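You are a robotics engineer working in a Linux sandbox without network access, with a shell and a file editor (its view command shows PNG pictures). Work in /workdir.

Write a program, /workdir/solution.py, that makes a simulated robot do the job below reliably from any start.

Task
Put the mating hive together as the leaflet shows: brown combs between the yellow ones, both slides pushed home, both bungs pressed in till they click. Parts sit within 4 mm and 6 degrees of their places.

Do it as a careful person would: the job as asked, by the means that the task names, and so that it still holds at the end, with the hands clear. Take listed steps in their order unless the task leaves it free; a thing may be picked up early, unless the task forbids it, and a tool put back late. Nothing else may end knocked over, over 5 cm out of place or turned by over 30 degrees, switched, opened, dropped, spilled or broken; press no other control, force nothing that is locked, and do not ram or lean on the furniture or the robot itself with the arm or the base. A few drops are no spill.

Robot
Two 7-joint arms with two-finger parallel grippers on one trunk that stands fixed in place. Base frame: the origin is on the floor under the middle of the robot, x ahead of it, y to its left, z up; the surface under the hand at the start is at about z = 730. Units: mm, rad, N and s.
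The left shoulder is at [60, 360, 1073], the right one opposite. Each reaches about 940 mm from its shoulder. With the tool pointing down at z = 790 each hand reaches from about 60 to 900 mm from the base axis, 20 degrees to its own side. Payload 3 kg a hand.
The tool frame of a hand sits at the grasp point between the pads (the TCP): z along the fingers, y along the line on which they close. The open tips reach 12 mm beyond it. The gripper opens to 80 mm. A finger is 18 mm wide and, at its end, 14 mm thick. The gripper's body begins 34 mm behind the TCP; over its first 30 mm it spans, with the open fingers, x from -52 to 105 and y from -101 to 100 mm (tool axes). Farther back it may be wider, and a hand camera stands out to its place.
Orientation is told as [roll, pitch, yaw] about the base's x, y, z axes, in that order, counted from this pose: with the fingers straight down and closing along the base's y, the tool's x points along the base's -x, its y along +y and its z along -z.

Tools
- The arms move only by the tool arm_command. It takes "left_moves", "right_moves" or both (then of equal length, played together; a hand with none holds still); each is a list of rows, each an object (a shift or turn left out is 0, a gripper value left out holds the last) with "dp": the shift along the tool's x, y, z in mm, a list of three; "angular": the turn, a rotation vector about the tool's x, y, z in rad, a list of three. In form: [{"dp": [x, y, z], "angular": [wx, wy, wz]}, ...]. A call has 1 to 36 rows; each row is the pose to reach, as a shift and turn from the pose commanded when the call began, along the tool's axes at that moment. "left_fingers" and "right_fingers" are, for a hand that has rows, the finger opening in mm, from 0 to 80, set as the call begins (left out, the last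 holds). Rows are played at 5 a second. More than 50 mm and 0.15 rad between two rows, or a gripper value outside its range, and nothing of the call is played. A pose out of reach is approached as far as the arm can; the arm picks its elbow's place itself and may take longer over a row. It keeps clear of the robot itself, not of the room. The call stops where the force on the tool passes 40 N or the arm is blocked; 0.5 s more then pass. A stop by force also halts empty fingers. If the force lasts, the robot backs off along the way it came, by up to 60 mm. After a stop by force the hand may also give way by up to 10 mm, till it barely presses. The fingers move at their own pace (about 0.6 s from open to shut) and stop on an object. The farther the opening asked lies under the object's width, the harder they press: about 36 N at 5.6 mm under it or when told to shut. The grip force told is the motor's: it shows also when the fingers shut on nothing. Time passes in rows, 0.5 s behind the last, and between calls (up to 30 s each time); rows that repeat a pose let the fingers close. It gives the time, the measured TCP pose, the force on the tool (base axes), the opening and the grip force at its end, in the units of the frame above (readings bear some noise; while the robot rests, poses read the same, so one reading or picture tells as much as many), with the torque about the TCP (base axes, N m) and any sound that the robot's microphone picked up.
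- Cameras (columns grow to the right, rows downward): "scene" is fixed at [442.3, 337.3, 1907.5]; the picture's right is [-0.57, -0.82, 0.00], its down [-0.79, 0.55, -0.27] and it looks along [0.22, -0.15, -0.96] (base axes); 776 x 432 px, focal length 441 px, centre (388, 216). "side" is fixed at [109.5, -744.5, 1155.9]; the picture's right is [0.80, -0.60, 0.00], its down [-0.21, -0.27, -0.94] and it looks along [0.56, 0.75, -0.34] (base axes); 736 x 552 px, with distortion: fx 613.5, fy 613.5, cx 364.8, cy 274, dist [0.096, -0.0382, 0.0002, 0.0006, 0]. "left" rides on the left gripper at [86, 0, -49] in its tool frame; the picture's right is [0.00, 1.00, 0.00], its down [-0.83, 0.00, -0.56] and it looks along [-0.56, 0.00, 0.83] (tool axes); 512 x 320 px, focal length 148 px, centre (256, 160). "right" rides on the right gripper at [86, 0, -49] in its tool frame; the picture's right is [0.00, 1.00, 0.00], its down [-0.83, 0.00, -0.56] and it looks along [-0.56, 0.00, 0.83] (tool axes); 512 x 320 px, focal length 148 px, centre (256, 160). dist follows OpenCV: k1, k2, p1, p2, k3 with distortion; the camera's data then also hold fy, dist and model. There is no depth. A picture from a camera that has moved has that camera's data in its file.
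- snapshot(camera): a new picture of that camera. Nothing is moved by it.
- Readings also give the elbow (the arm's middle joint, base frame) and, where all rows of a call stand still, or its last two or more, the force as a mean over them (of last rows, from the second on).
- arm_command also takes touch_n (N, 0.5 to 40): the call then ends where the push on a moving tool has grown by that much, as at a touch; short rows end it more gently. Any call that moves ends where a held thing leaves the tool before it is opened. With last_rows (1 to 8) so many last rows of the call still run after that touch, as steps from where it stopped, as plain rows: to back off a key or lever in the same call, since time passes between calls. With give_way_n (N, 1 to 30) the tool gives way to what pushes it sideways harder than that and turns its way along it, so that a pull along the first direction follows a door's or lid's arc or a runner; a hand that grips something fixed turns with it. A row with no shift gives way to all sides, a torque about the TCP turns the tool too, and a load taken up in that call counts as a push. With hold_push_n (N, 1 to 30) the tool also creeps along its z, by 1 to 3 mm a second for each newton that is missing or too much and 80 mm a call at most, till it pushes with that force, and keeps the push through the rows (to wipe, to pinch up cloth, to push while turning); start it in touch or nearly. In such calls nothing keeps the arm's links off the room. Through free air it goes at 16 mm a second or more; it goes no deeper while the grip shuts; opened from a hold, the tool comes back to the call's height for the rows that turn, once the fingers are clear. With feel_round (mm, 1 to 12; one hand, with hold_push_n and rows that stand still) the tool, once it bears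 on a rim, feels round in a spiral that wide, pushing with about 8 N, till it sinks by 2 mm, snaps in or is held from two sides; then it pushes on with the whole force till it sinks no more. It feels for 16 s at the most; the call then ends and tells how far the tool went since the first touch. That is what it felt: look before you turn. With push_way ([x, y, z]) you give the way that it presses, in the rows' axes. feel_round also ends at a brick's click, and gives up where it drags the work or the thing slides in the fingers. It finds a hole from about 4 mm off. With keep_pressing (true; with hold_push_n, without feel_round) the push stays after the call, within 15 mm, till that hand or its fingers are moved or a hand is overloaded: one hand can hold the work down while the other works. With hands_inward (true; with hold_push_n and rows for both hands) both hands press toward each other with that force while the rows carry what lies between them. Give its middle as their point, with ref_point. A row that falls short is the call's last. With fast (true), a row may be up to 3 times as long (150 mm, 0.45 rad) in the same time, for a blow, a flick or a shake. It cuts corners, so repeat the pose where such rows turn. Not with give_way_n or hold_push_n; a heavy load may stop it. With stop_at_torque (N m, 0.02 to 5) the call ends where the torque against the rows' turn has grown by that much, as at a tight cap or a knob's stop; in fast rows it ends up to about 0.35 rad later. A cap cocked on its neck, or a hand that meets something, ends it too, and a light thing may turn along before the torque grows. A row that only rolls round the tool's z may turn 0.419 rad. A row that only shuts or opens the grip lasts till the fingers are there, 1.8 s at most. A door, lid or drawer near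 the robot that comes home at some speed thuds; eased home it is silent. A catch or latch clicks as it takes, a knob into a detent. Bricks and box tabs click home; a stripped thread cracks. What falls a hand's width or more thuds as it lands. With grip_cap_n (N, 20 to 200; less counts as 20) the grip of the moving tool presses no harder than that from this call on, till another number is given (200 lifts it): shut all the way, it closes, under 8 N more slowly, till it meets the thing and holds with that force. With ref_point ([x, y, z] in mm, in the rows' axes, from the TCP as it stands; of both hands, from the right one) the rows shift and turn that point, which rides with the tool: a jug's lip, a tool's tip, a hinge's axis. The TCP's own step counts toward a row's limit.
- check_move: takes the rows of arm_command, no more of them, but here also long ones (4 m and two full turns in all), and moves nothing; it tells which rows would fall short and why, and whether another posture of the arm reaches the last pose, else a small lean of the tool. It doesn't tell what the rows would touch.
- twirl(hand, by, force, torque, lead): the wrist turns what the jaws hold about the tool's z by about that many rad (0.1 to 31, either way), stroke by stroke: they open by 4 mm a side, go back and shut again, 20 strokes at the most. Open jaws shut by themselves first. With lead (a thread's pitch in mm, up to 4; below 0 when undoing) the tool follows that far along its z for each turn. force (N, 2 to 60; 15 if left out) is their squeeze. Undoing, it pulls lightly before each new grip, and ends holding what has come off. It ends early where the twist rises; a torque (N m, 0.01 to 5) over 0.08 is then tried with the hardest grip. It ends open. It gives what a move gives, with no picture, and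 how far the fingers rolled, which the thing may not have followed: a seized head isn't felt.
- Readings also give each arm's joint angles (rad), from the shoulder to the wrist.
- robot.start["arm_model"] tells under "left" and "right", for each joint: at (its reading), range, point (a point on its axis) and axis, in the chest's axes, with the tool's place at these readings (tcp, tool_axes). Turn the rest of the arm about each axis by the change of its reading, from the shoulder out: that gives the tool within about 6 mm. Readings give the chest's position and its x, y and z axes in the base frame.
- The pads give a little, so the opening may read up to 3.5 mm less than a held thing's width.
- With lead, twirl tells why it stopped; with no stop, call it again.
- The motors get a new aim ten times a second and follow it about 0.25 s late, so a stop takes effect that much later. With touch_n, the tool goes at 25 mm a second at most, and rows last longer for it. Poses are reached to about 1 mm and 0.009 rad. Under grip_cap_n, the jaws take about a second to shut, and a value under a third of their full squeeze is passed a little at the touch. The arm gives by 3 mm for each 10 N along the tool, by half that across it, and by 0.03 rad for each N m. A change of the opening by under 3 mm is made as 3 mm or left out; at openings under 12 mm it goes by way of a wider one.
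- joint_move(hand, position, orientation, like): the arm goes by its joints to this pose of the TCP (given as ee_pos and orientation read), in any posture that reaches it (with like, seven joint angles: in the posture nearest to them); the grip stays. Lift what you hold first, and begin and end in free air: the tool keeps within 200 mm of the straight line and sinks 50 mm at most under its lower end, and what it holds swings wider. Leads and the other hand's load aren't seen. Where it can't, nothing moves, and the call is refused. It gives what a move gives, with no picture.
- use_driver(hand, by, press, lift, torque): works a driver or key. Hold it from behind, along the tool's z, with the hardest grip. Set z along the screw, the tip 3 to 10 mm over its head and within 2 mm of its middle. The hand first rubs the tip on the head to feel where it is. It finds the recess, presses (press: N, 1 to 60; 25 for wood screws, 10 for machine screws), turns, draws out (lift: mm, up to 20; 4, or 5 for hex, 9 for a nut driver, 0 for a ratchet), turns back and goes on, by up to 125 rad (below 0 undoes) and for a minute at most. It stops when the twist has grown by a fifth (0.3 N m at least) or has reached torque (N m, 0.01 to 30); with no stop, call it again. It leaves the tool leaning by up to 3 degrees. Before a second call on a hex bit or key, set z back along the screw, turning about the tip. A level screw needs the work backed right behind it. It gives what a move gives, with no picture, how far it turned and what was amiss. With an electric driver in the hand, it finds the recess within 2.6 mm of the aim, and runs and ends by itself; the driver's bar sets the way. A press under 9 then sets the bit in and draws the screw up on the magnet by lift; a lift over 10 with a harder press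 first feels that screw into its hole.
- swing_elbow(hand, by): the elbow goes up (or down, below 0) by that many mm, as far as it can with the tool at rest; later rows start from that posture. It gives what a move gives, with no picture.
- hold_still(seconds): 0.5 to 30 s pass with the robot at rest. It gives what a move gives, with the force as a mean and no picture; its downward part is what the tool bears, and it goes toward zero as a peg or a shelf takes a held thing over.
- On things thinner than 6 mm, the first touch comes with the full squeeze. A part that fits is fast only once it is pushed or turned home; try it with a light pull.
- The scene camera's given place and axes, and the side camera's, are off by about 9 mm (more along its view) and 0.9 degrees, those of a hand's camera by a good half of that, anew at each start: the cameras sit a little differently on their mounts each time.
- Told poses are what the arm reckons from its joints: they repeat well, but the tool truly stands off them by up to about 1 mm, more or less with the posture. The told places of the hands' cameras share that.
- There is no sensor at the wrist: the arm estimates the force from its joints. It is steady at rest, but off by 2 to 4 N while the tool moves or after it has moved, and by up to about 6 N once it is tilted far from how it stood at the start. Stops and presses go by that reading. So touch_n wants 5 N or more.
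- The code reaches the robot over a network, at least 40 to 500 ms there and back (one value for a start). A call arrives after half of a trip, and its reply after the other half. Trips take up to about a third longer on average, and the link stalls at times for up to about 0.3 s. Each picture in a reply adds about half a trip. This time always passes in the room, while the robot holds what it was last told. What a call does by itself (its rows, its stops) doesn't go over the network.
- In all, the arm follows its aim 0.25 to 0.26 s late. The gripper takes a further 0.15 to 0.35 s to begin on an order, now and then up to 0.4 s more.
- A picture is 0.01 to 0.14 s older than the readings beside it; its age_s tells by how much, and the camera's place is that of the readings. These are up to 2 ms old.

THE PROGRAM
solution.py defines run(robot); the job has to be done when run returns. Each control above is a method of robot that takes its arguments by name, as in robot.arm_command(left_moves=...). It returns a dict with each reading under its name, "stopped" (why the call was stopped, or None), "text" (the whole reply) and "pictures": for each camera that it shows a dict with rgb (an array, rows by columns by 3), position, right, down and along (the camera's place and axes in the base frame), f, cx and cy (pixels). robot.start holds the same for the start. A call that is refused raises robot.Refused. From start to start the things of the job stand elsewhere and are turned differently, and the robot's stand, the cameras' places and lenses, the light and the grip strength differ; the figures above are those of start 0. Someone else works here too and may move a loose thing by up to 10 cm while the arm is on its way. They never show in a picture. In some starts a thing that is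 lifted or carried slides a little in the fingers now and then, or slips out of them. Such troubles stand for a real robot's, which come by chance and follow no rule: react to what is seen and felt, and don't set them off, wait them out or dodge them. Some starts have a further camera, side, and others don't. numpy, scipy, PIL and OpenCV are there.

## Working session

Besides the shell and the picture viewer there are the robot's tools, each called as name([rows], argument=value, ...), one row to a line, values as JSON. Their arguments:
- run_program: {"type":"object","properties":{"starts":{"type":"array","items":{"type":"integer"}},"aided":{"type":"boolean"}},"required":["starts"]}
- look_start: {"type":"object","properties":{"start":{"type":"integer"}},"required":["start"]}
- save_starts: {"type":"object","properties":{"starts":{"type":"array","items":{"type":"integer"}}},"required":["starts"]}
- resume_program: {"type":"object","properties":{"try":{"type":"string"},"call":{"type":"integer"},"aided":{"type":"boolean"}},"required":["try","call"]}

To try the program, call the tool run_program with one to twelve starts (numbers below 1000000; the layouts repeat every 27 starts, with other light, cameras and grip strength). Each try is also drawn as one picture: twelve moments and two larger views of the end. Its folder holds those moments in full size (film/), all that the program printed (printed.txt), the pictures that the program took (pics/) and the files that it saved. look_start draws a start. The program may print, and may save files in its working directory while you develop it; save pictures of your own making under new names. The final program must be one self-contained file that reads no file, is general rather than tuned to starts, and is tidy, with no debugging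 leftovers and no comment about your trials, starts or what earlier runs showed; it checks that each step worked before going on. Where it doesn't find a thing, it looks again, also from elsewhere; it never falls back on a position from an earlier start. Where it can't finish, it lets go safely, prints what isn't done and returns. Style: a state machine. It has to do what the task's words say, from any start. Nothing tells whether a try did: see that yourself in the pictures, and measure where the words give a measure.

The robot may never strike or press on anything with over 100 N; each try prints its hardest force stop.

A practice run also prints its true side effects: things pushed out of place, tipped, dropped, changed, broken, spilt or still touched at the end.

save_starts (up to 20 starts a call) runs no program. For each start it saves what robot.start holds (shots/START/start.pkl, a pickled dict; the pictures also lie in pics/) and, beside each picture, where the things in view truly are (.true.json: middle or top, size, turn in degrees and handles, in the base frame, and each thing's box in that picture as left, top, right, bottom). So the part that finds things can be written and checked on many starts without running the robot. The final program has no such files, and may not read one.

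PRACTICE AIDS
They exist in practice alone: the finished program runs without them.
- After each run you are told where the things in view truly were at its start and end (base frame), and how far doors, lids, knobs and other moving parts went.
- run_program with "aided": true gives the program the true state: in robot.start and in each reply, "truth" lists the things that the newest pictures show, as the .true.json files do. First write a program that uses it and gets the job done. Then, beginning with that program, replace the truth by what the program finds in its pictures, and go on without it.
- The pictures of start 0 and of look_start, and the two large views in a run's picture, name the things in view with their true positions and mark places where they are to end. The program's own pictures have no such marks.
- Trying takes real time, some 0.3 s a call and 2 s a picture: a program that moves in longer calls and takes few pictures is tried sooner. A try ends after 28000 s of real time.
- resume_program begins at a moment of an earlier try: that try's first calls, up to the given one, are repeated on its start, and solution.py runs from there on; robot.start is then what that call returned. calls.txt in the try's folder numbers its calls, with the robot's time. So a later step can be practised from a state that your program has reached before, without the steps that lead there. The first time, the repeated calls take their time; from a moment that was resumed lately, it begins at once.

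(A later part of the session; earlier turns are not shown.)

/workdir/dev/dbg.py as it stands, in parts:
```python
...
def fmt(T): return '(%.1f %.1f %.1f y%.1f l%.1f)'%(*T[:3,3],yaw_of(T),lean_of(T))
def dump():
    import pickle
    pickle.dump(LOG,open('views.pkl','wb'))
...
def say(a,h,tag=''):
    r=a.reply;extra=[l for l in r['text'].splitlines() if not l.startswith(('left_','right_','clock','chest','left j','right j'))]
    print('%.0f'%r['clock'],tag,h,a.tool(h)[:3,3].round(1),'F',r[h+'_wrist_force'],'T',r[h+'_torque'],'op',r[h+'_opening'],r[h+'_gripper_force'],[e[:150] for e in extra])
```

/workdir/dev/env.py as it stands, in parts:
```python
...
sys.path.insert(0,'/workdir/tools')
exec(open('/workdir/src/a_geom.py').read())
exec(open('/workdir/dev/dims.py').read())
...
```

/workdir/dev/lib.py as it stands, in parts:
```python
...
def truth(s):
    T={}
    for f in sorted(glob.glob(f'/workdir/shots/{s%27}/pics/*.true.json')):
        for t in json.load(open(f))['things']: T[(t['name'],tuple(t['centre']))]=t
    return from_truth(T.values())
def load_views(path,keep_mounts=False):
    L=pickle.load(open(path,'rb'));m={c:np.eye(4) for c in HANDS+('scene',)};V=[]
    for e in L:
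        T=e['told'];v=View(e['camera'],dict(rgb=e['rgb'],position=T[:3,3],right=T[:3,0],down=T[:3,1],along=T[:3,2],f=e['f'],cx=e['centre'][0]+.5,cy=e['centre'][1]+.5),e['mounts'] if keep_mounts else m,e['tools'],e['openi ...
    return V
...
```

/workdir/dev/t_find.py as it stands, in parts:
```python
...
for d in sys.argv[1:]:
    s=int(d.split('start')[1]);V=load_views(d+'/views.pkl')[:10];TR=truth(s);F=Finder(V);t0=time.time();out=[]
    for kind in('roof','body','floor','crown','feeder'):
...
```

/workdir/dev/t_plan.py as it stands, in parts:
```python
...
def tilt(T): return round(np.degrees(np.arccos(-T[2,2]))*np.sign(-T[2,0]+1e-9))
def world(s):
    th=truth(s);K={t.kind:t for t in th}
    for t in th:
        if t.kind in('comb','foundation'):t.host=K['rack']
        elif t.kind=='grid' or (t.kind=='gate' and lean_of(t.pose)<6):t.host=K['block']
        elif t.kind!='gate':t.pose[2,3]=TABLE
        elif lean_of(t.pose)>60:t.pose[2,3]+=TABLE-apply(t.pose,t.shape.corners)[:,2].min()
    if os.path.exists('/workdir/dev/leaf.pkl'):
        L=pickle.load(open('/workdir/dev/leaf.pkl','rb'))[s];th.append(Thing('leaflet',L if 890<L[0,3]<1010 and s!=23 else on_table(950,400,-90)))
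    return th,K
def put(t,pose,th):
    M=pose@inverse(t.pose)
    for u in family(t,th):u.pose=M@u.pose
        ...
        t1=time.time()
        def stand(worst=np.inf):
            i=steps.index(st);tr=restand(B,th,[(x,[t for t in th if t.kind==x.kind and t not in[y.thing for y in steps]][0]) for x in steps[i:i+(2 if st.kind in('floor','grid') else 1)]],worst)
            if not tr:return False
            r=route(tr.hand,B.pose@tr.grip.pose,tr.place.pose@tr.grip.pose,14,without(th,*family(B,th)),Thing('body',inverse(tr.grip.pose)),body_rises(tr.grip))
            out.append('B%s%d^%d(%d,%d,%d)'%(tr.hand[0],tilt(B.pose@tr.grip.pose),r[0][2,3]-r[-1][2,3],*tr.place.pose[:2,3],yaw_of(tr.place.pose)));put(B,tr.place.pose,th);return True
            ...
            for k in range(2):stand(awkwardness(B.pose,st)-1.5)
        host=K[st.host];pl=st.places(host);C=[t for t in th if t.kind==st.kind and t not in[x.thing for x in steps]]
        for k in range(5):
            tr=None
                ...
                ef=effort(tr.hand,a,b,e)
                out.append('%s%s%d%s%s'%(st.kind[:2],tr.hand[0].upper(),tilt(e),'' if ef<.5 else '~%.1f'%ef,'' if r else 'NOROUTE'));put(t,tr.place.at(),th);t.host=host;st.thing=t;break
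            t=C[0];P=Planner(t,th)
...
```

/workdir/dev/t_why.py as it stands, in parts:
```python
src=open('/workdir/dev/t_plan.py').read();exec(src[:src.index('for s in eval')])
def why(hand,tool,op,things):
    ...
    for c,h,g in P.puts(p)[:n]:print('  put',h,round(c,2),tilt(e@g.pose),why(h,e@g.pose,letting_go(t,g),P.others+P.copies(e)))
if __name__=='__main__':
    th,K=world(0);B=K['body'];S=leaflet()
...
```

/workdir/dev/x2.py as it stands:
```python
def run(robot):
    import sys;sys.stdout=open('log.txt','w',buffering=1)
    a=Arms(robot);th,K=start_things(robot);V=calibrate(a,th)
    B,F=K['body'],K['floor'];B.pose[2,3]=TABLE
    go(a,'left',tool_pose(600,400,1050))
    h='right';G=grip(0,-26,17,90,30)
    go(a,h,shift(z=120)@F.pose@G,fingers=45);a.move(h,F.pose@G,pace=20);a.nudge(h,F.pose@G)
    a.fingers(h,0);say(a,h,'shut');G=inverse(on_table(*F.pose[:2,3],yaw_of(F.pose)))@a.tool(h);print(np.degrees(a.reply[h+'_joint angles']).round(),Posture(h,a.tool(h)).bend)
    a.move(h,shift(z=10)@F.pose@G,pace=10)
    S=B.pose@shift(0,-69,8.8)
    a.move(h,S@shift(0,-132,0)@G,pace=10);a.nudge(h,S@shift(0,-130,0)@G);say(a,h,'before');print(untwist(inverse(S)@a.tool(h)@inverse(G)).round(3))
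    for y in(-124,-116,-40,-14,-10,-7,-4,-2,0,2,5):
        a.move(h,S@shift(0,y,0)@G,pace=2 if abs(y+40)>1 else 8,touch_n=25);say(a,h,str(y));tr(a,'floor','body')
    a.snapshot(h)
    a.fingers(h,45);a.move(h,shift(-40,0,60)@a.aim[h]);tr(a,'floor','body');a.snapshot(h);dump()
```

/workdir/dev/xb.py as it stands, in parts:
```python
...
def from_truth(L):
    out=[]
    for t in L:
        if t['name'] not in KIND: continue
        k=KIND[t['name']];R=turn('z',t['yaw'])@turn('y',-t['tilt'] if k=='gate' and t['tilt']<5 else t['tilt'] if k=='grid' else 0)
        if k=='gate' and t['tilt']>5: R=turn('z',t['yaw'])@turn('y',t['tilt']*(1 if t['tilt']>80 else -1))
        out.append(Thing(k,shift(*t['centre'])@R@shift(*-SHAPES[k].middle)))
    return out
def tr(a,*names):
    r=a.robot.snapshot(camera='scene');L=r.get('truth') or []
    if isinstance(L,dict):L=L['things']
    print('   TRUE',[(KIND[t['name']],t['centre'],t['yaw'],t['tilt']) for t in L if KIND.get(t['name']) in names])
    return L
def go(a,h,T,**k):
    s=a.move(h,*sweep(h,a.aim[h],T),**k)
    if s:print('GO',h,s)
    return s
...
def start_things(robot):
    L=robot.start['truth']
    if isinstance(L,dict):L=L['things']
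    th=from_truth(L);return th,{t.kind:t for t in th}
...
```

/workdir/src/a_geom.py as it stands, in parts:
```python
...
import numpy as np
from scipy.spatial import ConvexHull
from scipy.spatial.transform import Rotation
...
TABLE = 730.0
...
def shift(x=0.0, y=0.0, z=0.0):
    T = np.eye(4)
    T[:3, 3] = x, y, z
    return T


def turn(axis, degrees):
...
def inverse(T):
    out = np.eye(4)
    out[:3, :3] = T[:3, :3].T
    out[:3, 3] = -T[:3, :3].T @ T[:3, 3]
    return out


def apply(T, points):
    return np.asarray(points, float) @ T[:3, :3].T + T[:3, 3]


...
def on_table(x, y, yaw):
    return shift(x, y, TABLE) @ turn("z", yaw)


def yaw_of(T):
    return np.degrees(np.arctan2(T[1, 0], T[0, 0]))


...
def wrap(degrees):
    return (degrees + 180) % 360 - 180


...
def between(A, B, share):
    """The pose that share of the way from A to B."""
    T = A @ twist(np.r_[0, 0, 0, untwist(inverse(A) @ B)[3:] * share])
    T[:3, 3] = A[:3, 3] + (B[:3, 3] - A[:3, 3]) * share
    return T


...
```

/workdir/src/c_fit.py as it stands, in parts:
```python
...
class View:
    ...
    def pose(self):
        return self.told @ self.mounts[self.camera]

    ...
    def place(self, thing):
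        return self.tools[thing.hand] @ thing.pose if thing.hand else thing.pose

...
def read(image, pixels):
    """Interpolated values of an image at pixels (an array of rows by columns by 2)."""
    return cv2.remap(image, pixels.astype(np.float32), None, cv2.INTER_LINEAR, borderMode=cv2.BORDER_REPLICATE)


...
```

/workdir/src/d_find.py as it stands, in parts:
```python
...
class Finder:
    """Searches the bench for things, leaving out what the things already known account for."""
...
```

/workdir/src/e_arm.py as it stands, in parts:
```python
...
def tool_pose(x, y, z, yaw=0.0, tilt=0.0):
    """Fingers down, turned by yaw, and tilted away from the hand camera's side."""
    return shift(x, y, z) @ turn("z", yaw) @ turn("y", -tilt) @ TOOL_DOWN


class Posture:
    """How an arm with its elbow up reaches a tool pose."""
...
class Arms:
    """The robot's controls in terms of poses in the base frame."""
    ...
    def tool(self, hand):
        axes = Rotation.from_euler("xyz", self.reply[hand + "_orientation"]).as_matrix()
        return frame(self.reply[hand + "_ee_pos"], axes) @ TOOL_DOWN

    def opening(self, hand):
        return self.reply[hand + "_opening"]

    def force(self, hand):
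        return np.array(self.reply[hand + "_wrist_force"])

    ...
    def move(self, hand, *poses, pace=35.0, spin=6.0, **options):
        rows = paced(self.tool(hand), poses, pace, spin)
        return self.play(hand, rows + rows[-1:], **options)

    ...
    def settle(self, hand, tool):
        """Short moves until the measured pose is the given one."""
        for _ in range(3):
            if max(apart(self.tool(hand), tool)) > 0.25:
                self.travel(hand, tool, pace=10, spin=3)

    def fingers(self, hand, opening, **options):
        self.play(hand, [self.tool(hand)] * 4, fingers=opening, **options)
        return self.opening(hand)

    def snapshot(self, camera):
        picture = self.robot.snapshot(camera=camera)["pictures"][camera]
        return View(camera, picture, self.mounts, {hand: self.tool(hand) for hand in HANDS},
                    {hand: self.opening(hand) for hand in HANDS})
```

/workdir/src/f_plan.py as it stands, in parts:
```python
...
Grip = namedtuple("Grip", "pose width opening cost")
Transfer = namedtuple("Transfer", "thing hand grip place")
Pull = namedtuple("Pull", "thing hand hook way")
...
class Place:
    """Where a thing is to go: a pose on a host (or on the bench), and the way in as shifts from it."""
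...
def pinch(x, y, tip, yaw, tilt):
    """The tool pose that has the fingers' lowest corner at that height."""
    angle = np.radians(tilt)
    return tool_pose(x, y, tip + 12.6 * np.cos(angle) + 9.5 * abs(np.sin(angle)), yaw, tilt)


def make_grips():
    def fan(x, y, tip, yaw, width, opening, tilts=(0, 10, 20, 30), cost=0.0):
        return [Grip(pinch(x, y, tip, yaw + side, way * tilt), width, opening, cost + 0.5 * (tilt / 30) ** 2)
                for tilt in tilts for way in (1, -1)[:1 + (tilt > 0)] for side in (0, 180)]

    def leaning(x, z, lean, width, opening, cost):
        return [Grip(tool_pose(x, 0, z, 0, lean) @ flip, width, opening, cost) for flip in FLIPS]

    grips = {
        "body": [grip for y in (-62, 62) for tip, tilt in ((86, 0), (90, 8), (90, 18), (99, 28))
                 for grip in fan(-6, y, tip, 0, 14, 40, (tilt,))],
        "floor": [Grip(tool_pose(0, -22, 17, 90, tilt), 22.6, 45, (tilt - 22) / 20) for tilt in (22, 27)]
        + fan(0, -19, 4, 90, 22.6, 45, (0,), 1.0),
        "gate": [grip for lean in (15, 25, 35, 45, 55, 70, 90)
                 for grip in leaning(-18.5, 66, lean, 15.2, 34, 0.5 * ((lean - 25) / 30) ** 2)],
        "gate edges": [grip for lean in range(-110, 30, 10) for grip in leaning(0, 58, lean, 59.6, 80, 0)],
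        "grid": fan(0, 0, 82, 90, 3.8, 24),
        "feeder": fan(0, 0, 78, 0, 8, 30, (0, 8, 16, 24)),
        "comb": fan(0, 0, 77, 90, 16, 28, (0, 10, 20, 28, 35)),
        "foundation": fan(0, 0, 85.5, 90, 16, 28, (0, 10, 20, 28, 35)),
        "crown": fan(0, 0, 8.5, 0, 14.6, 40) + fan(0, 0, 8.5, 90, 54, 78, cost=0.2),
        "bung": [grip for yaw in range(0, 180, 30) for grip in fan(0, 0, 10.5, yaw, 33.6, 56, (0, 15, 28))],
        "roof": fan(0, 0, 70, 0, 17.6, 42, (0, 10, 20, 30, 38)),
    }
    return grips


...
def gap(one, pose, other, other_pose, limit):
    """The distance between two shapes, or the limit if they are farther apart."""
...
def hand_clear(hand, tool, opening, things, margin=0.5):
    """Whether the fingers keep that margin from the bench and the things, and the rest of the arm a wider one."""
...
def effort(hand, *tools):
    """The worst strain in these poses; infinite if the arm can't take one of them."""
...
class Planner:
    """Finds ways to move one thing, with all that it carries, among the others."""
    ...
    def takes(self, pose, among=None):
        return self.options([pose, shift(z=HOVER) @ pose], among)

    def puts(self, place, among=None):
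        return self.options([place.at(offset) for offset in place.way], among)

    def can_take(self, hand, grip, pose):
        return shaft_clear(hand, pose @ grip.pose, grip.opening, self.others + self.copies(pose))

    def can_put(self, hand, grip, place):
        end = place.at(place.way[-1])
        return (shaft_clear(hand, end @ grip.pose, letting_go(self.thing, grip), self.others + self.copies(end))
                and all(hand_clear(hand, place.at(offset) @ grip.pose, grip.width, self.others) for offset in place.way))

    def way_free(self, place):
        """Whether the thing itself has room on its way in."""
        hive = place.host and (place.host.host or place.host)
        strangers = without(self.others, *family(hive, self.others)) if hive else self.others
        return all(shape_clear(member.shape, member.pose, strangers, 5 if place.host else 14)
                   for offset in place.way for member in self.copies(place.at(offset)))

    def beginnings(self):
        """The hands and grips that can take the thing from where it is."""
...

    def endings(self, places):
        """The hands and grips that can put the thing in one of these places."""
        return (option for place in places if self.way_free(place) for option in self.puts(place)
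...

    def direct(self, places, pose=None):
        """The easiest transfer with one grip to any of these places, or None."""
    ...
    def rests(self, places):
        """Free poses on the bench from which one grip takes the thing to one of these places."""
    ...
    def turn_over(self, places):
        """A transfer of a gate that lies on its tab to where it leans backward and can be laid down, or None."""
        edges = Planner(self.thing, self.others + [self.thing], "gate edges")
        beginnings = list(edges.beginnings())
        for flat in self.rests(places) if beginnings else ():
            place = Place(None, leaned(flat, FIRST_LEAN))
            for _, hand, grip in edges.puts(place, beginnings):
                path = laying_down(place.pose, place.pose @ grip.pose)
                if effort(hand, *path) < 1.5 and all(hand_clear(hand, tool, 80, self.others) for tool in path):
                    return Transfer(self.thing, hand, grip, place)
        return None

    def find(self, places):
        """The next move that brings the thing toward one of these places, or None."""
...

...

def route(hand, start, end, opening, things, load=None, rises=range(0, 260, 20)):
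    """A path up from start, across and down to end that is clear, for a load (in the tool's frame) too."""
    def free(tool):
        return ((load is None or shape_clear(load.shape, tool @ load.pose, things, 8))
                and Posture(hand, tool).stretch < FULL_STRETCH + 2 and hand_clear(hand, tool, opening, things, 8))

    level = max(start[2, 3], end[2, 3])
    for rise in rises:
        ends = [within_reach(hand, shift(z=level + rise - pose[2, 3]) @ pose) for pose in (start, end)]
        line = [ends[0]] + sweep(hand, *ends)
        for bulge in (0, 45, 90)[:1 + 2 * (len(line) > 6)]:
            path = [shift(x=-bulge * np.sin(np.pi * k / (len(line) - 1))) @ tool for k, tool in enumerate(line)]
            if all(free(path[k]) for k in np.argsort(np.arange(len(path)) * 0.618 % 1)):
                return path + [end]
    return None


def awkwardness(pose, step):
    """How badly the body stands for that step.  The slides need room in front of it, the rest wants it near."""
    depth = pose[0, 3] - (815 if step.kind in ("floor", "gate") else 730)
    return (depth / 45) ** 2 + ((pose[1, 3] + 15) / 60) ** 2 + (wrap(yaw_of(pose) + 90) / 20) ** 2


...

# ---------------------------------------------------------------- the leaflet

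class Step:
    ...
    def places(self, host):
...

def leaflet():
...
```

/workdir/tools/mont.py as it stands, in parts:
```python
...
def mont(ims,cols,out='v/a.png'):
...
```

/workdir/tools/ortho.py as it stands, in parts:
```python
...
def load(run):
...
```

```bash
cd /workdir && cat > /tmp/q.py <<'E'
src=open('/workdir/dev/t_why.py').read();exec(src[:src.index("if __name__")])
S=leaflet()
def gd(g): 
    z=g.pose[:3,2];return '%d%s'%(round(np.degrees(np.arctan2(z[0],-z[2]))),'o' if g.pose[1,1]>0 else 'i')
for s,st in((14,None),(15,None),(23,None),(12,(815,-75)),(3,(820,20)),(20,None)):
    th,K=world(s);B=K['body']
    if st:B.pose=on_table(*st,-90)
    put(K['floor'],S[0].places(B)[0].at(),th);K['floor'].host=B
    G=K['gate'];P=Planner(G,th);pl=S[1].places(B);print('--',s,fmt(G.pose))
    print(' end',[(h[0],gd(g),round(c,1)) for c,h,g in P.endings(pl)])
    print(' blocked',[(h[0],gd(g),why(h,pl[0].at()@g.pose,34,P.others)[:2]) for c,h,g in P.puts(pl[0]) if not P.can_put(h,g,pl[0])][:4])
    print(' beg',[(h[0],gd(g),round(c,1)) for c,h,g in P.beginnings()])
    E=Planner(G,th,'gate edges');print(' edge',[(h[0],gd(g),round(c,1)) for c,h,g in E.beginnings()])
    print(' eblk',[(h[0],gd(g),why(h,G.pose@g.pose,80,th)[:2]) for c,h,g in E.takes(G.pose) if not E.can_take(h,g,G.pose)][:3])
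    R=list(itertools.islice(P.rests(pl),30));print(' rests',len(R),[(*r[:2,3].round().astype(int).tolist(),round(yaw_of(r@turn('z',90))-90)) for r in R[:5]])
E
python /tmp/q.py
```

```text
-- 14 (640.0 -62.6 731.9 y55.0 l68.0)
 end []
 blocked []
 beg []
 edge [('l', '-100o', 0), ('l', '-100i', 0), ('l', '-90o', 0), ('l', '-90i', 0), ('l', '-80i', 0), ('l', '-70i', 0), ('l', '-60i', 0), ('l', '-50i', 0), ('r', '-100o', 0), ('r', '-90o', 0), ('r', '-80o', 0), ('l', '-80o', 0.0), ('r', '-70o', 0.0), ('l', '-70o', 0.2), ('r', '-60o', 0.5), ('l', '-60o', 0.7), ('r', '-50o', 1.2)]
 eblk [('l', '-40i', ['palm-grid -0.5']), ('l', '-30i', ['palm-grid -1.5', 'wrist-block 1.3']), ('r', '-110o', [])]
 rests 0 []
-- 15 (645.6 -222.0 735.6 y-120.0 l3.0)
 end [('l', '15o', 1.0), ('l', '15i', 1.2)]
 blocked [('l', '25o', ['palm-rack 1.1']), ('l', '35o', ['palm-rack 1.1']), ('l', '35i', ['palm-rack 1.0']), ('l', '25i', ['palm-rack 1.1'])]
 beg []
 edge [('r', '10i', 0), ('r', '0i', 0.0), ('r', '-10i', 0.2), ('r', '-20i', 0.4)]
 eblk [('r', '20i', []), ('r', '-30o', ['palm-grid -1.2', 'wrist-grid -13.3']), ('r', '-30i', ['palm-grid -1.2'])]
 rests 0 []
-- 23 (565.2 -96.0 732.0 y24.0 l90.0)
 end [('l', '25o', 0.0), ('l', '25i', 0.0), ('l', '15o', 0.1), ('l', '35o', 0.1), ('l', '35i', 0.1), ('l', '15i', 0.1)]
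 blocked [('l', '45o', ['palm-rack -5.1']), ('l', '45i', ['palm-rack -5.1']), ('l', '55o', ['palm-rack -7.4']), ('l', '55i', ['palm-rack -7.4'])]
 beg []
 edge []
 eblk []
 rests 30 [(608, 32, -120), (608, -8, -120), (608, 72, -120), (590, 77, -90), (638, 32, -120)]
-- 12 (665.6 -204.4 731.9 y112.0 l68.0)
 end [('l', '35o', 0.3), ('l', '35i', 0.3), ('l', '25o', 0.3), ('l', '25i', 0.4), ('l', '45o', 0.5), ('l', '45i', 0.5), ('l', '15o', 0.7), ('l', '55o', 1.0), ('l', '55i', 1.0), ('l', '15i', 1.1), ('l', '70i', 2.4)]
 blocked [('l', '70o', ['wrist-table 2.6', 'wrist-crown -3.1'])]
 beg []
 edge []
 eblk [('r', '-60o', ['f1-block -5.4', 'palm-body -8.1']), ('r', '-60i', ['f2-block -5.4', 'palm-body -8.1']), ('r', '-50o', ['f1-block -4.8', 'palm-body -2.8'])]
 rests 30 [(608, 32, -120), (590, 37, -90), (608, -8, -120), (572, -72, 60), (590, -3, -90)]
-- 3 (627.0 -173.5 730.7 y83.0 l42.0)
 end [('l', '25o', 0.0), ('l', '25i', 0.0), ('l', '35o', 0.1), ('l', '35i', 0.1), ('l', '15o', 0.1), ('l', '15i', 0.2), ('l', '45o', 0.3), ('l', '45i', 0.3), ('l', '55o', 0.8), ('l', '55i', 0.8), ('l', '70i', 2.2)]
 blocked [('l', '70o', ['wrist-table 2.6', 'wrist-crown -3.0'])]
 beg []
 edge [('l', '-70i', 0), ('r', '-100o', 0), ('r', '-90o', 0), ('r', '-80o', 0), ('r', '-70o', 0), ('r', '-60o', 0), ('r', '-110o', 0.0), ('l', '-80i', 0.1), ('l', '-60i', 0.1), ('l', '-80o', 0.1), ('l', '-90o', 0.4), ('l', '-70o', 0.5), ('l', '-50i', 0.7), ('l', '-100o', 1.0)]
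 eblk [('r', '-50o', ['wrist-grid 0.4']), ('r', '-20o', ['palm-grid -1.3', 'wrist-grid 0.0']), ('r', '-20i', ['palm-grid -1.3', 'wrist-grid -10.8'])]
 rests 30 [(608, 32, -120), (572, -32, 60), (590, 37, -90), (590, -37, 90), (608, -8, -120)]
-- 20 (724.1 -216.4 735.6 y-103.0 l3.0)
 end [('l', '25o', 0), ('l', '15o', 0.1), ('l', '35o', 0.1), ('l', '35i', 0.1), ('l', '25i', 0.4), ('l', '45o', 0.5), ('l', '45i', 0.5), ('l', '55o', 1.2), ('l', '55i', 1.2)]
 blocked [('l', '70o', ['palm-rack 3.9', 'wrist-table 2.6']), ('l', '70i', ['palm-rack 3.9'])]
 beg [('r', '15i', 0.1)]
 edge [('r', '-10i', 0), ('r', '0i', 0), ('r', '10i', 0), ('r', '20i', 0), ('r', '-20i', 0.0)]
 eblk [('r', '-30o', ['palm-grid -0.8', 'wrist-grid -13.2']), ('r', '-30i', ['palm-grid -0.8']), ('r', '-40o', ['palm-grid -13.3', 'wrist-grid -9.0'])]
 rests 30 [(608, 32, -120), (590, 37, -90), (572, -32, 60), (590, -37, 90), (608, -8, -120)]
```

```bash
cd /workdir && cat > /tmp/q.py <<'E'
src=open('/workdir/dev/t_why.py').read();exec(src[:src.index("if __name__")])
S=leaflet()
def gd(g): 
    z=g.pose[:3,2];return '%d%s'%(round(np.degrees(np.arctan2(z[0],-z[2]))),'o' if g.pose[1,1]>0 else 'i')
def po(h,T):
    p=Posture(h,T);return '%s st%d be%d ro%d tw%d %.1f'%(h[0],p.stretch,p.bend,p.roll,p.twist,p.strain)
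for s,st in((14,None),(15,None),(23,None),(20,None)):
    th,K=world(s);B=K['body']
    put(K['floor'],S[0].places(B)[0].at(),th);K['floor'].host=B
    G=K['gate'];P=Planner(G,th);pl=S[1].places(B);print('--',s,fmt(G.pose),P.way_free(pl[0]),len(P.puts(pl[0])))
    if s!=14:
      for c,h,g in P.takes(G.pose)[:7]:print('  ',gd(g),po(h,G.pose@g.pose),why(h,G.pose@g.pose,34,th))
    else: print([po('left',pl[0].at()@g.pose) for g in GRIPS['gate'][:4]])
E
python /tmp/q.py
```

```text
-- 14 (640.0 -62.6 731.9 y55.0 l68.0) True 0
['l st735 be76 ro15 tw-101 3.4', 'l st735 be76 ro15 tw78 3.4', 'l st741 be78 ro25 tw-106 4.3', 'l st741 be78 ro25 tw73 4.3']
-- 15 (645.6 -222.0 735.6 y-120.0 l3.0) True 10
   25i r st611 be67 ro19 tw-29 0.0 ['palm-body -11.9']
   15i r st581 be54 ro14 tw-32 0.0 ['palm-body 0.8']
   35i r st641 be80 ro22 tw-27 0.0 ['palm-body -24.6', 'wrist-body 1.3']
   45i r st671 be93 ro26 tw-28 0.0 ['palm-body -26.3', 'wrist-body -8.5']
   55i r st699 be107 ro30 tw-30 0.4 ['palm-body -27.7', 'wrist-body -21.8']
-- 23 (565.2 -96.0 732.0 y24.0 l90.0) True 12
   55o r st689 be89 ro1 tw2 0.1 ['palm-grid -5.1']
   55i r st689 be89 ro1 tw-177 0.2 ['palm-grid -5.1', 'wrist-table -1.6']
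   70o l st670 be61 ro19 tw46 0.0 ['palm-grid -5.1']
   70i l st670 be61 ro19 tw-133 0.0 ['palm-grid -5.1']
   70o r st631 be63 ro1 tw2 0.0 ['palm-grid -5.1']
   55o l st704 be81 ro27 tw43 0.6 ['palm-grid -5.1']
   55i l st704 be81 ro27 tw-136 0.6 ['palm-grid -5.1', 'wrist-table -1.6']
-- 20 (724.1 -216.4 735.6 y-103.0 l3.0) True 11
   25i r st658 be69 ro25 tw-44 0.0 ['palm-body -9.8']
   15i r st637 be58 ro18 tw-48 0.0 ['palm-body 3.3']
   35i r st680 be80 ro30 tw-42 0.0 ['palm-body -22.8']
   45i r st702 be92 ro36 tw-43 0.6 ['palm-body -26.8', 'wrist-body 3.5']
```

```bash
cd /workdir && cat > /tmp/q.py <<'E'
src=open('/workdir/dev/t_why.py').read();exec(src[:src.index("if __name__")])
R=pickle.load(open('/workdir/dev/leaf.pkl','rb'))
for d in glob.glob('runs/006*')+glob.glob('runs/014*'):
    s=int(d.split('start')[1]);V=load_views(d+'/views.pkl')[:10];t=Finder(V,truth(s)).find('leaflet');print(s%27,t and (apply(t.pose,[[-210,0,0],[210,0,0]])[:,:2].round().ravel(),round(float(t.match),2),round(t.paint,2)))
    if t:R[s%27]=t.pose
pickle.dump(R,open('/workdir/dev/leaf.pkl','wb'))
ims=[]
for s in (1,2,3,5,7,10,17,11):
    th,K=world(s);im=np.full((330,400,3),255,'u1')
    for t in th:
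        for c in t.shape.solids:
            p=apply(t.pose,c);cv2.fillConvexPoly(im,cv2.convexHull(np.c_[200-p[:,1]/3*1.0,330-(p[:,0]-500)/3*1.0-100].astype(np.int32)),{'body':(255,0,0),'roof':(0,0,255),'leaflet':(200,200,200)}.get(t.kind,(0,128,0)))
    cv2.putText(im,str(s),(5,20),0,.6,(0,0,0),1);ims.append(im[:235])
mont(ims,2)
E
python /tmp/q.py
```

```text
5 (array([1035.,  495.,  910.,   94.]), 0.51, 0.78)
17 (array([1021.,  612.,  974.,  195.]), 0.66, 0.77)
3 (array([948., 625., 934., 205.]), 0.58, 0.8)
11 (array([936., 684., 926., 264.]), 0.58, 0.77)
9 (array([907., 384., 992., -28.]), 0.31, 0.74)
23 (array([958., 573., 951., 153.]), 0.62, 0.78)
7 (array([ 963.,  601., 1024.,  185.]), 0.55, 0.77)
2 (array([989., 577., 983., 157.]), 0.61, 0.76)
20 (array([1009.,  572.,  989.,  153.]), 0.73, 0.78)
14 (array([979., 593., 969., 173.]), 0.64, 0.76)
26 (array([1039.,  494., 1035.,   74.]), 0.55, 0.75)
1 (array([997., 605., 950., 188.]), 0.7, 0.77)
10 (array([927., 668., 946., 248.]), 0.34, 0.78)
```

View /workdir/v/a.png

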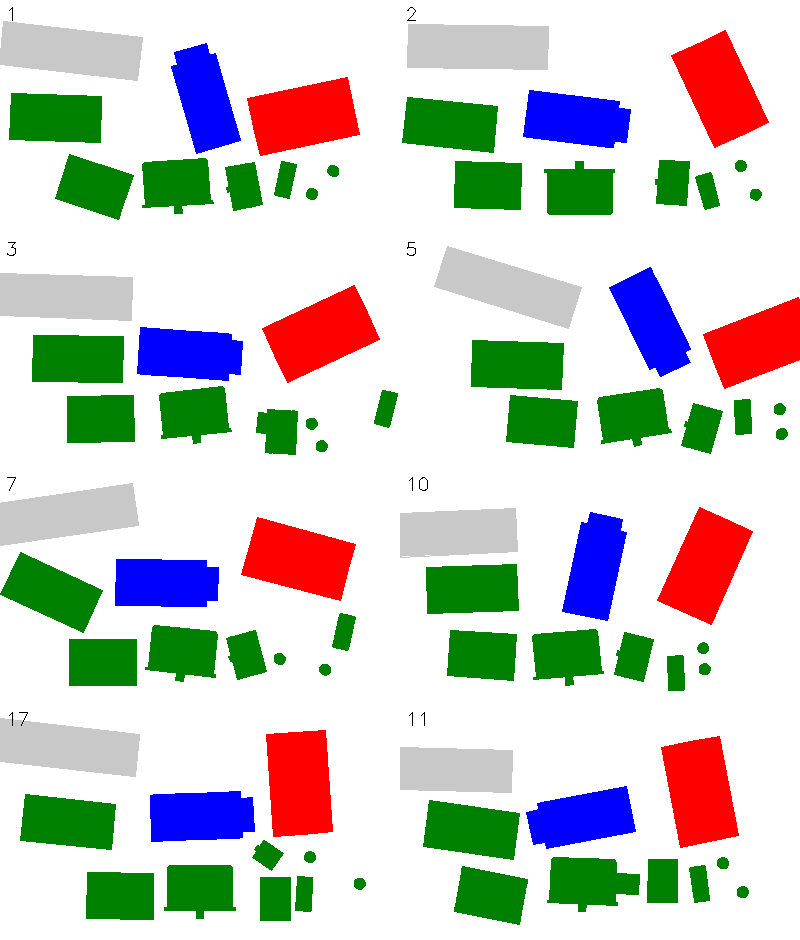

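```bash
cd /workdir && python - <<'E'
p='/workdir/dev/xb.py';s=open(p).read()
s=s.replace("a.aim[h]","a.tool(h)")
open(p,'w').write(s)
E
cat > dev/x4.py <<'E'
def run(robot):
    import sys;sys.stdout=open('log.txt','w',buffering=1)
    a=Arms(robot);th,K=start_things(robot);B=K['body'];B.pose[2,3]=TABLE
    def body():
        L=robot.snapshot(camera='scene')['truth'];L=L['things'] if isinstance(L,dict) else L
        b=[t for t in L if t['name']=='hive body'];p=[t for t in from_truth(L) if t.kind=='body']
        return (p[0].pose,b[0]['tilt'],b[0]['foot_top_z']) if b else (None,0,0)
    go(a,'right',tool_pose(440,-450,1080));h='left'
    for x,tip,tilt in((-16,99,-28),(-6,99,28),(60+25,88,0),(-6,95,28)):
        P=on_table(*B.pose[:2,3],yaw_of(B.pose))
        opts=[(effort(h,P@G),G) for y in(-62,62) for G in(pinch(x,y,tip,0,tilt),pinch(x,y,tip,180,tilt))]
        e,G=min(opts,key=lambda o:o[0]);print('GRIP',x,tip,tilt,e)
        if e==np.inf:continue
        go(a,h,shift(z=80)@P@G,fingers=40);print(a.move(h,P@G,pace=15));a.settle(h,P@G);a.fingers(h,0);say(a,h,'shut')
        def rep(tag):
            b,t,z=body();print(tag,fmt(a.tool(h)@inverse(G)),'true',b is not None and fmt(b),t,z,a.opening(h),a.force(h))
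        rep('shut')
        Q=shift(-5,20,0)@P@turn('z',25)
        print(a.move(h,*[between(P,Q,k/5)@G for k in range(1,6)],pace=12,spin=3));rep('dragged')
        print(a.move(h,*[between(Q,P,k/5)@G for k in range(1,6)],pace=12,spin=3));rep('back')
        print(a.move(h,shift(z=30)@P@G,pace=6));rep('lifted');print(a.move(h,P@G,pace=4));rep('down')
        a.fingers(h,40);a.move(h,shift(z=80)@a.tool(h));B.pose=body()[0];print(fmt(B.pose))
E
./mk dev/x4.py
```

```text
(no output)
```

run_program(starts=[10], aided=true)

```text
start 10: the program ran to its end; ended at 31 s after 19 calls; force stops 0; side effects: none; picture: runs/015_start10/film.png
truly, at the start (base frame, mm): hive body middle [902.0, 12.0, 792.0], turned 168.0 degrees; floor slide middle [625.0, 98.0, 740.0], turned -85.0 degrees; entrance slide middle [637.0, -65.0, 772.0], turned -103.0 degrees; queen grid middle [623.0, -128.0, 788.0], turned -103.0 degrees; syrup feeder middle [580.0, -228.0, 779.0], turned -89.0 degrees; foundation frame middle [631.0, 314.0, 794.0], turned -94.0 degrees; comb frame middle [639.0, 434.0, 794.0], turned -94.0 degrees; comb frame middle [634.0, 354.0, 794.0], turned -94.0 degrees; comb frame middle [628.0, 275.0, 794.0], turned -94.0 degrees; foundation frame middle [636.0, 394.0, 794.0], turned -94.0 degrees; crown board middle [834.0, 383.0, 743.0], turned 92.0 degrees; hive roof middle [901.0, -316.0, 775.0], turned -24.0 degrees; cork bung middle [592.0, -314.0, 741.0], turned 9.0 degrees; cork bung middle [655.0, -310.0, 741.0], turned 36.0 degrees; slotted block middle [629.0, -102.0, 743.0], turned -103.0 degrees; frame rack middle [634.0, 354.0, 783.0], turned -94.0 degrees
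truly, at the end (base frame, mm): hive body middle [903.0, 11.0, 792.0], turned 167.0 degrees; floor slide middle [625.0, 98.0, 740.0], turned -85.0 degrees; entrance slide middle [637.0, -65.0, 772.0], turned -103.0 degrees; queen grid middle [623.0, -128.0, 788.0], turned -103.0 degrees; syrup feeder middle [580.0, -228.0, 779.0], turned -89.0 degrees; foundation frame middle [631.0, 314.0, 794.0], turned -94.0 degrees; comb frame middle [639.0, 434.0, 794.0], turned -94.0 degrees; comb frame middle [634.0, 354.0, 794.0], turned -94.0 degrees; comb frame middle [628.0, 275.0, 794.0], turned -94.0 degrees; foundation frame middle [636.0, 394.0, 794.0], turned -94.0 degrees; crown board middle [834.0, 383.0, 743.0], turned 92.0 degrees; hive roof middle [901.0, -316.0, 775.0], turned -24.0 degrees; cork bung middle [592.0, -314.0, 741.0], turned 9.0 degrees; cork bung middle [655.0, -310.0, 741.0], turned 36.0 degrees; slotted block middle [629.0, -102.0, 743.0], turned -103.0 degrees; frame rack middle [634.0, 354.0, 783.0], turned -94.0 degrees
```

```bash
cd /workdir && cat runs/015_start10/log.txt | cut -c1-260
```

```text
GRIP -16 99 -28 inf
GRIP -6 99 28 inf
GRIP 85 88 0 1.1944748671633922
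None
14 shut left [814.6  93.9 830.4] F [0.7, 0.7, -0.6] T [-0.27, 0.19, 0.09] op 13.9 35.2 []
shut (884.6 15.5 729.7 y167.8 l0.1) true (884.6 15.7 729.5 y168.0 l0.0) 0 [730.0, 855.0] 13.9 [ 0.7  0.7 -0.6]
None
dragged (878.5 33.1 730.0 y-168.2 l0.3) true (879.6 32.6 730.5 y-169.0 l0.0) 0 [730.0, 855.0] 14.2 [ 0.2 -0.4 -0.5]
None
back (887.2 20.2 730.2 y170.0 l0.1) true (888.5 21.8 730.5 y171.0 l0.0) 0 [730.0, 855.0] 14.2 [0.6 1.1 0.6]
None
lifted (883.9 13.7 760.5 y167.3 l0.3) true (877.7 15.0 748.5 y167.0 l0.0) 7 [730.0, 891.0] 13.9 [-1.   0.8 -5.8]
None
down (886.2 14.6 732.8 y167.4 l1.0) true (884.7 15.0 730.5 y167.0 l0.0) 0 [730.0, 855.0] 13.9 [ 0.8 -1.  -2.8]
(885.7 15.0 729.5 y167.0 l0.0)
GRIP -6 95 28 inf
```

```bash
cd /workdir && python - <<'E'
p='/workdir/src/f_plan.py';s=open(p).read()
a=s.index("def awkwardness(pose, step):");b=s.index("# ---------------------------------------------------------------- the leaflet")
s=s[:a]+'''def awkwardness(x, y, yaw, step):
    """How badly the body stands for that step.  The slides need room in front of it, the rest wants it near."""
    depth = x - (815 if step.kind in ("floor", "gate") else 730)
    return (depth / 45) ** 2 + ((y + 15) / 60) ** 2 + (wrap(yaw + 90) / 20) ** 2


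class Stands:
    """Where on the bench the body can be slid to, and by which way."""

    GRID = np.stack(np.meshgrid(np.arange(700, 1001, 10), np.arange(-260, 201, 10), np.arange(-180, 180, 5), indexing="ij"), -1)

    def __init__(self, body, things):
        self.body, self.planner, self.nodes = body, Planner(body, things), self.GRID.reshape(-1, 3)
        self.room = self._room()
        toll = 1 + (np.maximum(24 - self.room, 0) / 6) ** 3 + np.maximum(self.nodes[:, 0] - 890, 0) / 15
        index, links = np.arange(len(self.nodes)).reshape(self.GRID.shape[:3]), []
        for step in list(itertools.product((-1, 0, 1), repeat=3))[:13]:
            a, b = index.ravel(), np.roll(index, step, (0, 1, 2)).ravel()
            near = (abs(self.nodes[a, :2] - self.nodes[b, :2]) <= 10).all(1)
            links.append(np.c_[a, b, np.linalg.norm(step) * (toll[a] + toll[b]) / 2][near])
        a, b, length = np.vstack(links).T
        self.here = np.r_[body.pose[:2, 3], yaw_of(body.pose)]
        start = np.argmin(np.hypot(*(self.nodes[:, :2] - self.here[:2]).T) + abs(wrap(self.nodes[:, 2] - self.here[2])))
        graph = csr_matrix((length, (a.astype(int), b.astype(int))), shape=(len(toll), len(toll)))
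        self.cost, self.previous = dijkstra(graph, False, start, return_predecessors=True)

    def _room(self):
        """For each stand, the distance between the body's outline and the nearest other thing."""
        def cells(points):
            return np.clip((points[..., :2] - (400, -800)) / 2, 0, 799).round().astype(np.int32)

        free = np.ones((800, 800), np.uint8)
        for thing in self.planner.others:
            cv2.fillConvexPoly(free, cv2.convexHull(cells(apply(thing.pose, thing.shape.corners))), 0)
        distance = 2 * (cv2.distanceTransform(free, cv2.DIST_L2, 5) - cv2.distanceTransform(1 - free, cv2.DIST_L2, 5))
        outline = np.vstack([apply(member.pose, member.shape.edge_points[::3]) for member in self.planner.copies(np.eye(4))])
        outline = outline[(outline[:, 2] < 20) & ((abs(outline[:, :2]) > (135, 68)).any(1))]
        room = np.zeros(self.GRID.shape[:3])
        for k, yaw in enumerate(self.GRID[0, 0, :, 2]):
            where = cells(self.GRID[:, :, k, None, :2] + apply(turn("z", yaw), outline)[:, :2])
            room[:, :, k] = distance[where[..., 1], where[..., 0]].min(-1)
        return room.ravel()

    def suits(self, node, step, part, direct):
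        """Whether the step can be done with the body there, or a little off that stand."""
        for slack in ((3, 3, 0), (3, -3, 0)):
            copies = self.planner.copies(on_table(*self.nodes[node] + slack))
            mover = Planner(part, self.planner.others + copies)
            places = step.places(next(copy for copy in copies if copy.kind == step.host))
            if not (mover.direct(places) if direct else mover.find(places)):
                return False
        return True

    def better(self, step, part, gain=-np.inf):
        """The first drag toward a stand that suits the step and is by that gain less awkward, or None."""
        rating = awkwardness(*self.nodes.T, step)
        allowed = (self.room > 9) & (abs(self.nodes[:, 2] + 90) <= 20) & (rating < awkwardness(*self.here, step) - gain)
        goals = np.flatnonzero(allowed)
        goals = goals[np.argsort((rating + self.cost / 40 + np.maximum(20 - self.room, 0) / 10)[goals])]
        goal = next(itertools.chain((node for node in goals[:900] if self.suits(node, step, part, True)),
                                    (node for node in goals[:900:23] if self.suits(node, step, part, False))), None)
        return None if goal is None else self._drag(self._path(goal))

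    def _path(self, node):
        nodes = [node]
        while self.previous[nodes[-1]] >= 0:
            nodes.append(self.previous[nodes[-1]])
        stands = np.vstack([self.here] + [self.nodes[k] for k in (nodes[:-1] or nodes)[::-1]])
        stands[:, 2] = np.unwrap(stands[:, 2], period=360)
        for _ in range(3):
            stands[1:-1] = (stands[:-2] + stands[1:-1] + stands[2:]) / 3
        return [on_table(*stand) for stand in stands]

    def _drag(self, path):
        """The grip that takes the body farthest along the path."""
        planner, rated = self.planner, []
        for _, hand, grip in planner.takes(path[0]):
            strains = list(itertools.takewhile(lambda strain: strain < 1.3, (effort(hand, pose @ grip.pose) for pose in path)))
            if len(strains) > 1:
                rated.append((grip.cost + max(strains) - len(strains) - 3 * (len(strains) == len(path)), len(strains), hand, grip))
        for _, count, hand, grip in sorted(rated, key=lambda option: option[0]):
            if (planner.can_take(hand, grip, path[0]) and planner.can_take(hand, grip, path[count - 1])
                    and all(hand_clear(hand, pose @ grip.pose, grip.width, planner.others, 5) for pose in path[:count:2])):
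                return Transfer(self.body, hand, grip, Place(None, path[count - 1], [(0, 0, 0)]), path[1:count])
        return None


'''+s[b:]
s=s.replace('Transfer = namedtuple("Transfer", "thing hand grip place")','Transfer = namedtuple("Transfer", "thing hand grip place track", defaults=[None])')
a=s.index('        "body": [grip for y');b=s.index('        "floor": [Grip')
s=s[:a]+'''        "body": [grip for y in (-62, 62) for x in (-88, -45, 0, 36, 90)
                 for grip in fan(x, y, 88, 0, 14, 36, (0, 15), abs(x) / 200)],
'''+s[b:]
a=s.index('        "gate": [grip for lean');b=s.index('        "grid": fan')
s=s[:a]+'''        "gate": [grip for lean in (5, 15, 25, 35, 45, 55, 70, 90, 110)
                 for grip in leaning(-18.5, 70 if lean < 30 else 67, lean, 15.2, 34, 0.5 * ((lean - 25) / 30) ** 2)]
        + [Grip(tool_pose(-16, 0, 65.5, 0, 90) @ turn("z", side), 17, 34, 2) for side in (-90, 90)],
        "gate edges": [grip for z, opening in ((58, 76), (64, 68), (48, 68)) for lean in range(-120, 30, 10)
                       for grip in leaning(0, z, lean, 59.6, opening, (76 - opening) / 20)],
'''+s[b:]
s=s.replace("hand_clear(hand, tool, 80, self.others) for tool in path","hand_clear(hand, tool, grip.opening, self.others) for tool in path")
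s=s.replace("strangers, 5 if place.host else 14)","strangers, 3 if place.host else 14)")
s=s.replace("load=None, rises=range(0, 260, 20)):","load=None):").replace("for rise in rises:","for rise in range(0, 260, 20):")
open(p,'w').write(s)
p='/workdir/src/a_geom.py';s=open(p).read()
s=s.replace("from scipy.spatial import","from scipy.sparse import csr_matrix\nfrom scipy.sparse.csgraph import dijkstra\nfrom scipy.spatial import",1)
open(p,'w').write(s)
p='/workdir/dev/t_plan.py';s=open(p).read()
a=s.index("        def stand(");b=s.index("        host=K[st.host]")
s=s[:a]+'''        def stand(gain=-np.inf):
            SS=Stands(B,th);tr=SS.better(st,[t for t in th if t.kind==st.kind and t not in[y.thing for y in steps]][0],gain)
            if not tr:return False
            g=min(gap(B.shape,p,t.shape,t.pose,30) for p in tr.track for t in SS.planner.others)
            out.append('B%s%d|%d(%d,%d,%d)'%(tr.hand[0],tr.grip.pose[0,3],g,*tr.place.pose[:2,3],yaw_of(tr.place.pose)));put(B,tr.place.pose,th);return True
        if st.kind=='grid':
            while stand(1.5):pass
'''+s[b:]
s=s.replace("for k in range(5):","for k in range(7):")
s=s.replace("out.append('%s%s%d%s%s'","(st.kind in('floor','gate','roof') or ef>.5 or not r or abs(tilt(e))>20) and out.append('%s%s%d%s%s'")
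open(p,'w').write(s)
E
dev/tp
```

```text
0 flR22~1.0 gaL15 Bl-45|24(760,10,-80) roR-20 4s/2
1 Br90|13(810,20,-95) flR22~0.7 gaL25 Bl0|25(770,20,-80) roR-30~0.5 5s/2
2 Bl90|16(870,-10,180) Br90|18(820,-10,-90) relayl(601,0) flR22~1.1 flipl(13>-12) gaL35 Br36|27(730,-10,-90) pull(99,93) roR-20~0.6 33s/28
3 Bl90|16(891,44,180) Bl90|15(899,18,-140) Br90|15(830,-10,-90) flL22~0.9 Bl-45|20(860,30,-80) flipr(2>-62) gaL55~0.9 Bl-45|22(730,-10,-90) pull(0,34) roR-10~0.5 72s/65
4 flR22~0.7 gaL5~1.2 Bl0|21(730,30,-95) roR10~0.7 3s/2
5 Br-88|16(850,-90,-65) Br0|17(820,-80,-90) flL22 gaL35~0.7 Br0|16(750,-90,-100) crL-10~0.6 roR-30 6s/2
6 flR22~0.9 gaL25~0.9 Br36|15(730,20,-90) roR10~0.7 4s/2
7 Bl90|18(890,30,180) Bl36|17(810,20,-100) flR22 Bl0|10(810,30,-90) gaL15 Bl0|16(770,10,-75) FAIL-roof 15s/6
8 relayl(601,0) flR22~1.1 Br36|30(820,-20,-90) gaL35 Br0|15(740,-30,-95) roR-30 5s/2
9 flL22 Br0|24(830,-70,-90) gaL55~1.6 Br0|23(730,-70,-90) pull(0,74) roR0 8s/4
10 Bl90|19(869,16,-125) Br90|22(830,10,-105) flR22~0.6 Bl-45|21(820,-10,-90) gaL5 Br36|20(780,10,-75) feR8~1.0 roR-30~1.2 8s/3
11 Bl-45|21(840,30,-105) flR22~0.5 Br90|25(830,-10,-90) gaL55~0.7 Br36|16(730,20,-90) roR-30~1.3 7s/3
12 flL22~0.6 FAIL-gate Br0|13(710,-50,-85) roR-20 36s/32
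13 flR22 relayr(608,72) gaL35~0.9 Bl0|18(730,70,-90) buR28 pull(50,74) roR10 4s/2
14 flR22 FAIL-gate Bl0|14(730,10,-90) pull(-100,74) roR-30~0.9 104s/100
15 flL22~0.9 Br0|11(750,-50,-70) gaR-5~0.7 roR0 9s/6
16 flR22~1.3 gaL15 Bl0|22(740,0,-95) pull(-50,34) roR-30 4s/2
17 Bl90|21(890,10,175) Bl90|20(889,10,-135) Br90|18(820,0,-90) flL22~1.3 FAIL-gate Br36|19(750,-30,-95) FAIL-roof 50s/35
18 flR22~1.1 relayl(608,32) gaL35 Bl0|30(730,-10,-90) pull(100,34) pull(99,93) roR-30 4s/2
19 flL22~1.0 Br36|17(820,0,-90) Br36|17(820,0,-90) Br36|17(820,0,-90) Br36|17(820,0,-90) Br36|17(820,0,-90) Br36|17(820,0,-90) Br36|17(820,0,-90) Br36|18(730,10,-90) pull(-100,54) roR-30~0.9 29s/25
20 flL22~2.0 Bl-45|30(860,20,-75) flipr(-13>12) gaL55~0.5 Bl-45|25(730,-10,-90) pull(100,94) roR-30~0.6 101s/97
21 flR22~0.8 Bl-88|23(830,-10,-85) gaL-70~0.8 Br36|21(730,-30,-90) pull(-100,34) roR-30~0.6 5s/2
22 flR22~1.3 Bl-45|15(860,0,-85) flipl(28>-62) gaL35~0.6 Bl-45|15(730,-10,-90) pull(0,34) roR-30 26s/22
23 flR22~0.7 relayl(608,32) gaL35 Bl0|15(730,70,-90) buR28 FAIL-roof 10s/6
24 flR22~0.8 Bl-45|30(820,0,-85) gaL25 Br36|18(730,-20,-90) roR-30~0.7 5s/2
25 flR22~1.1 gaL25 Bl-45|20(730,-10,-90) pull(100,74) roR-20~1.5 4s/2
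26 Br90|18(850,-20,-90) flL22~0.7 Br90|27(840,-20,-85) gaL25 Bl-45|16(780,-30,-105) buR-28 pull(-100,114) pull(-99,114) pull(100,114) pull(-100,114) pull(50,93) roR10~0.9 7s/2
```

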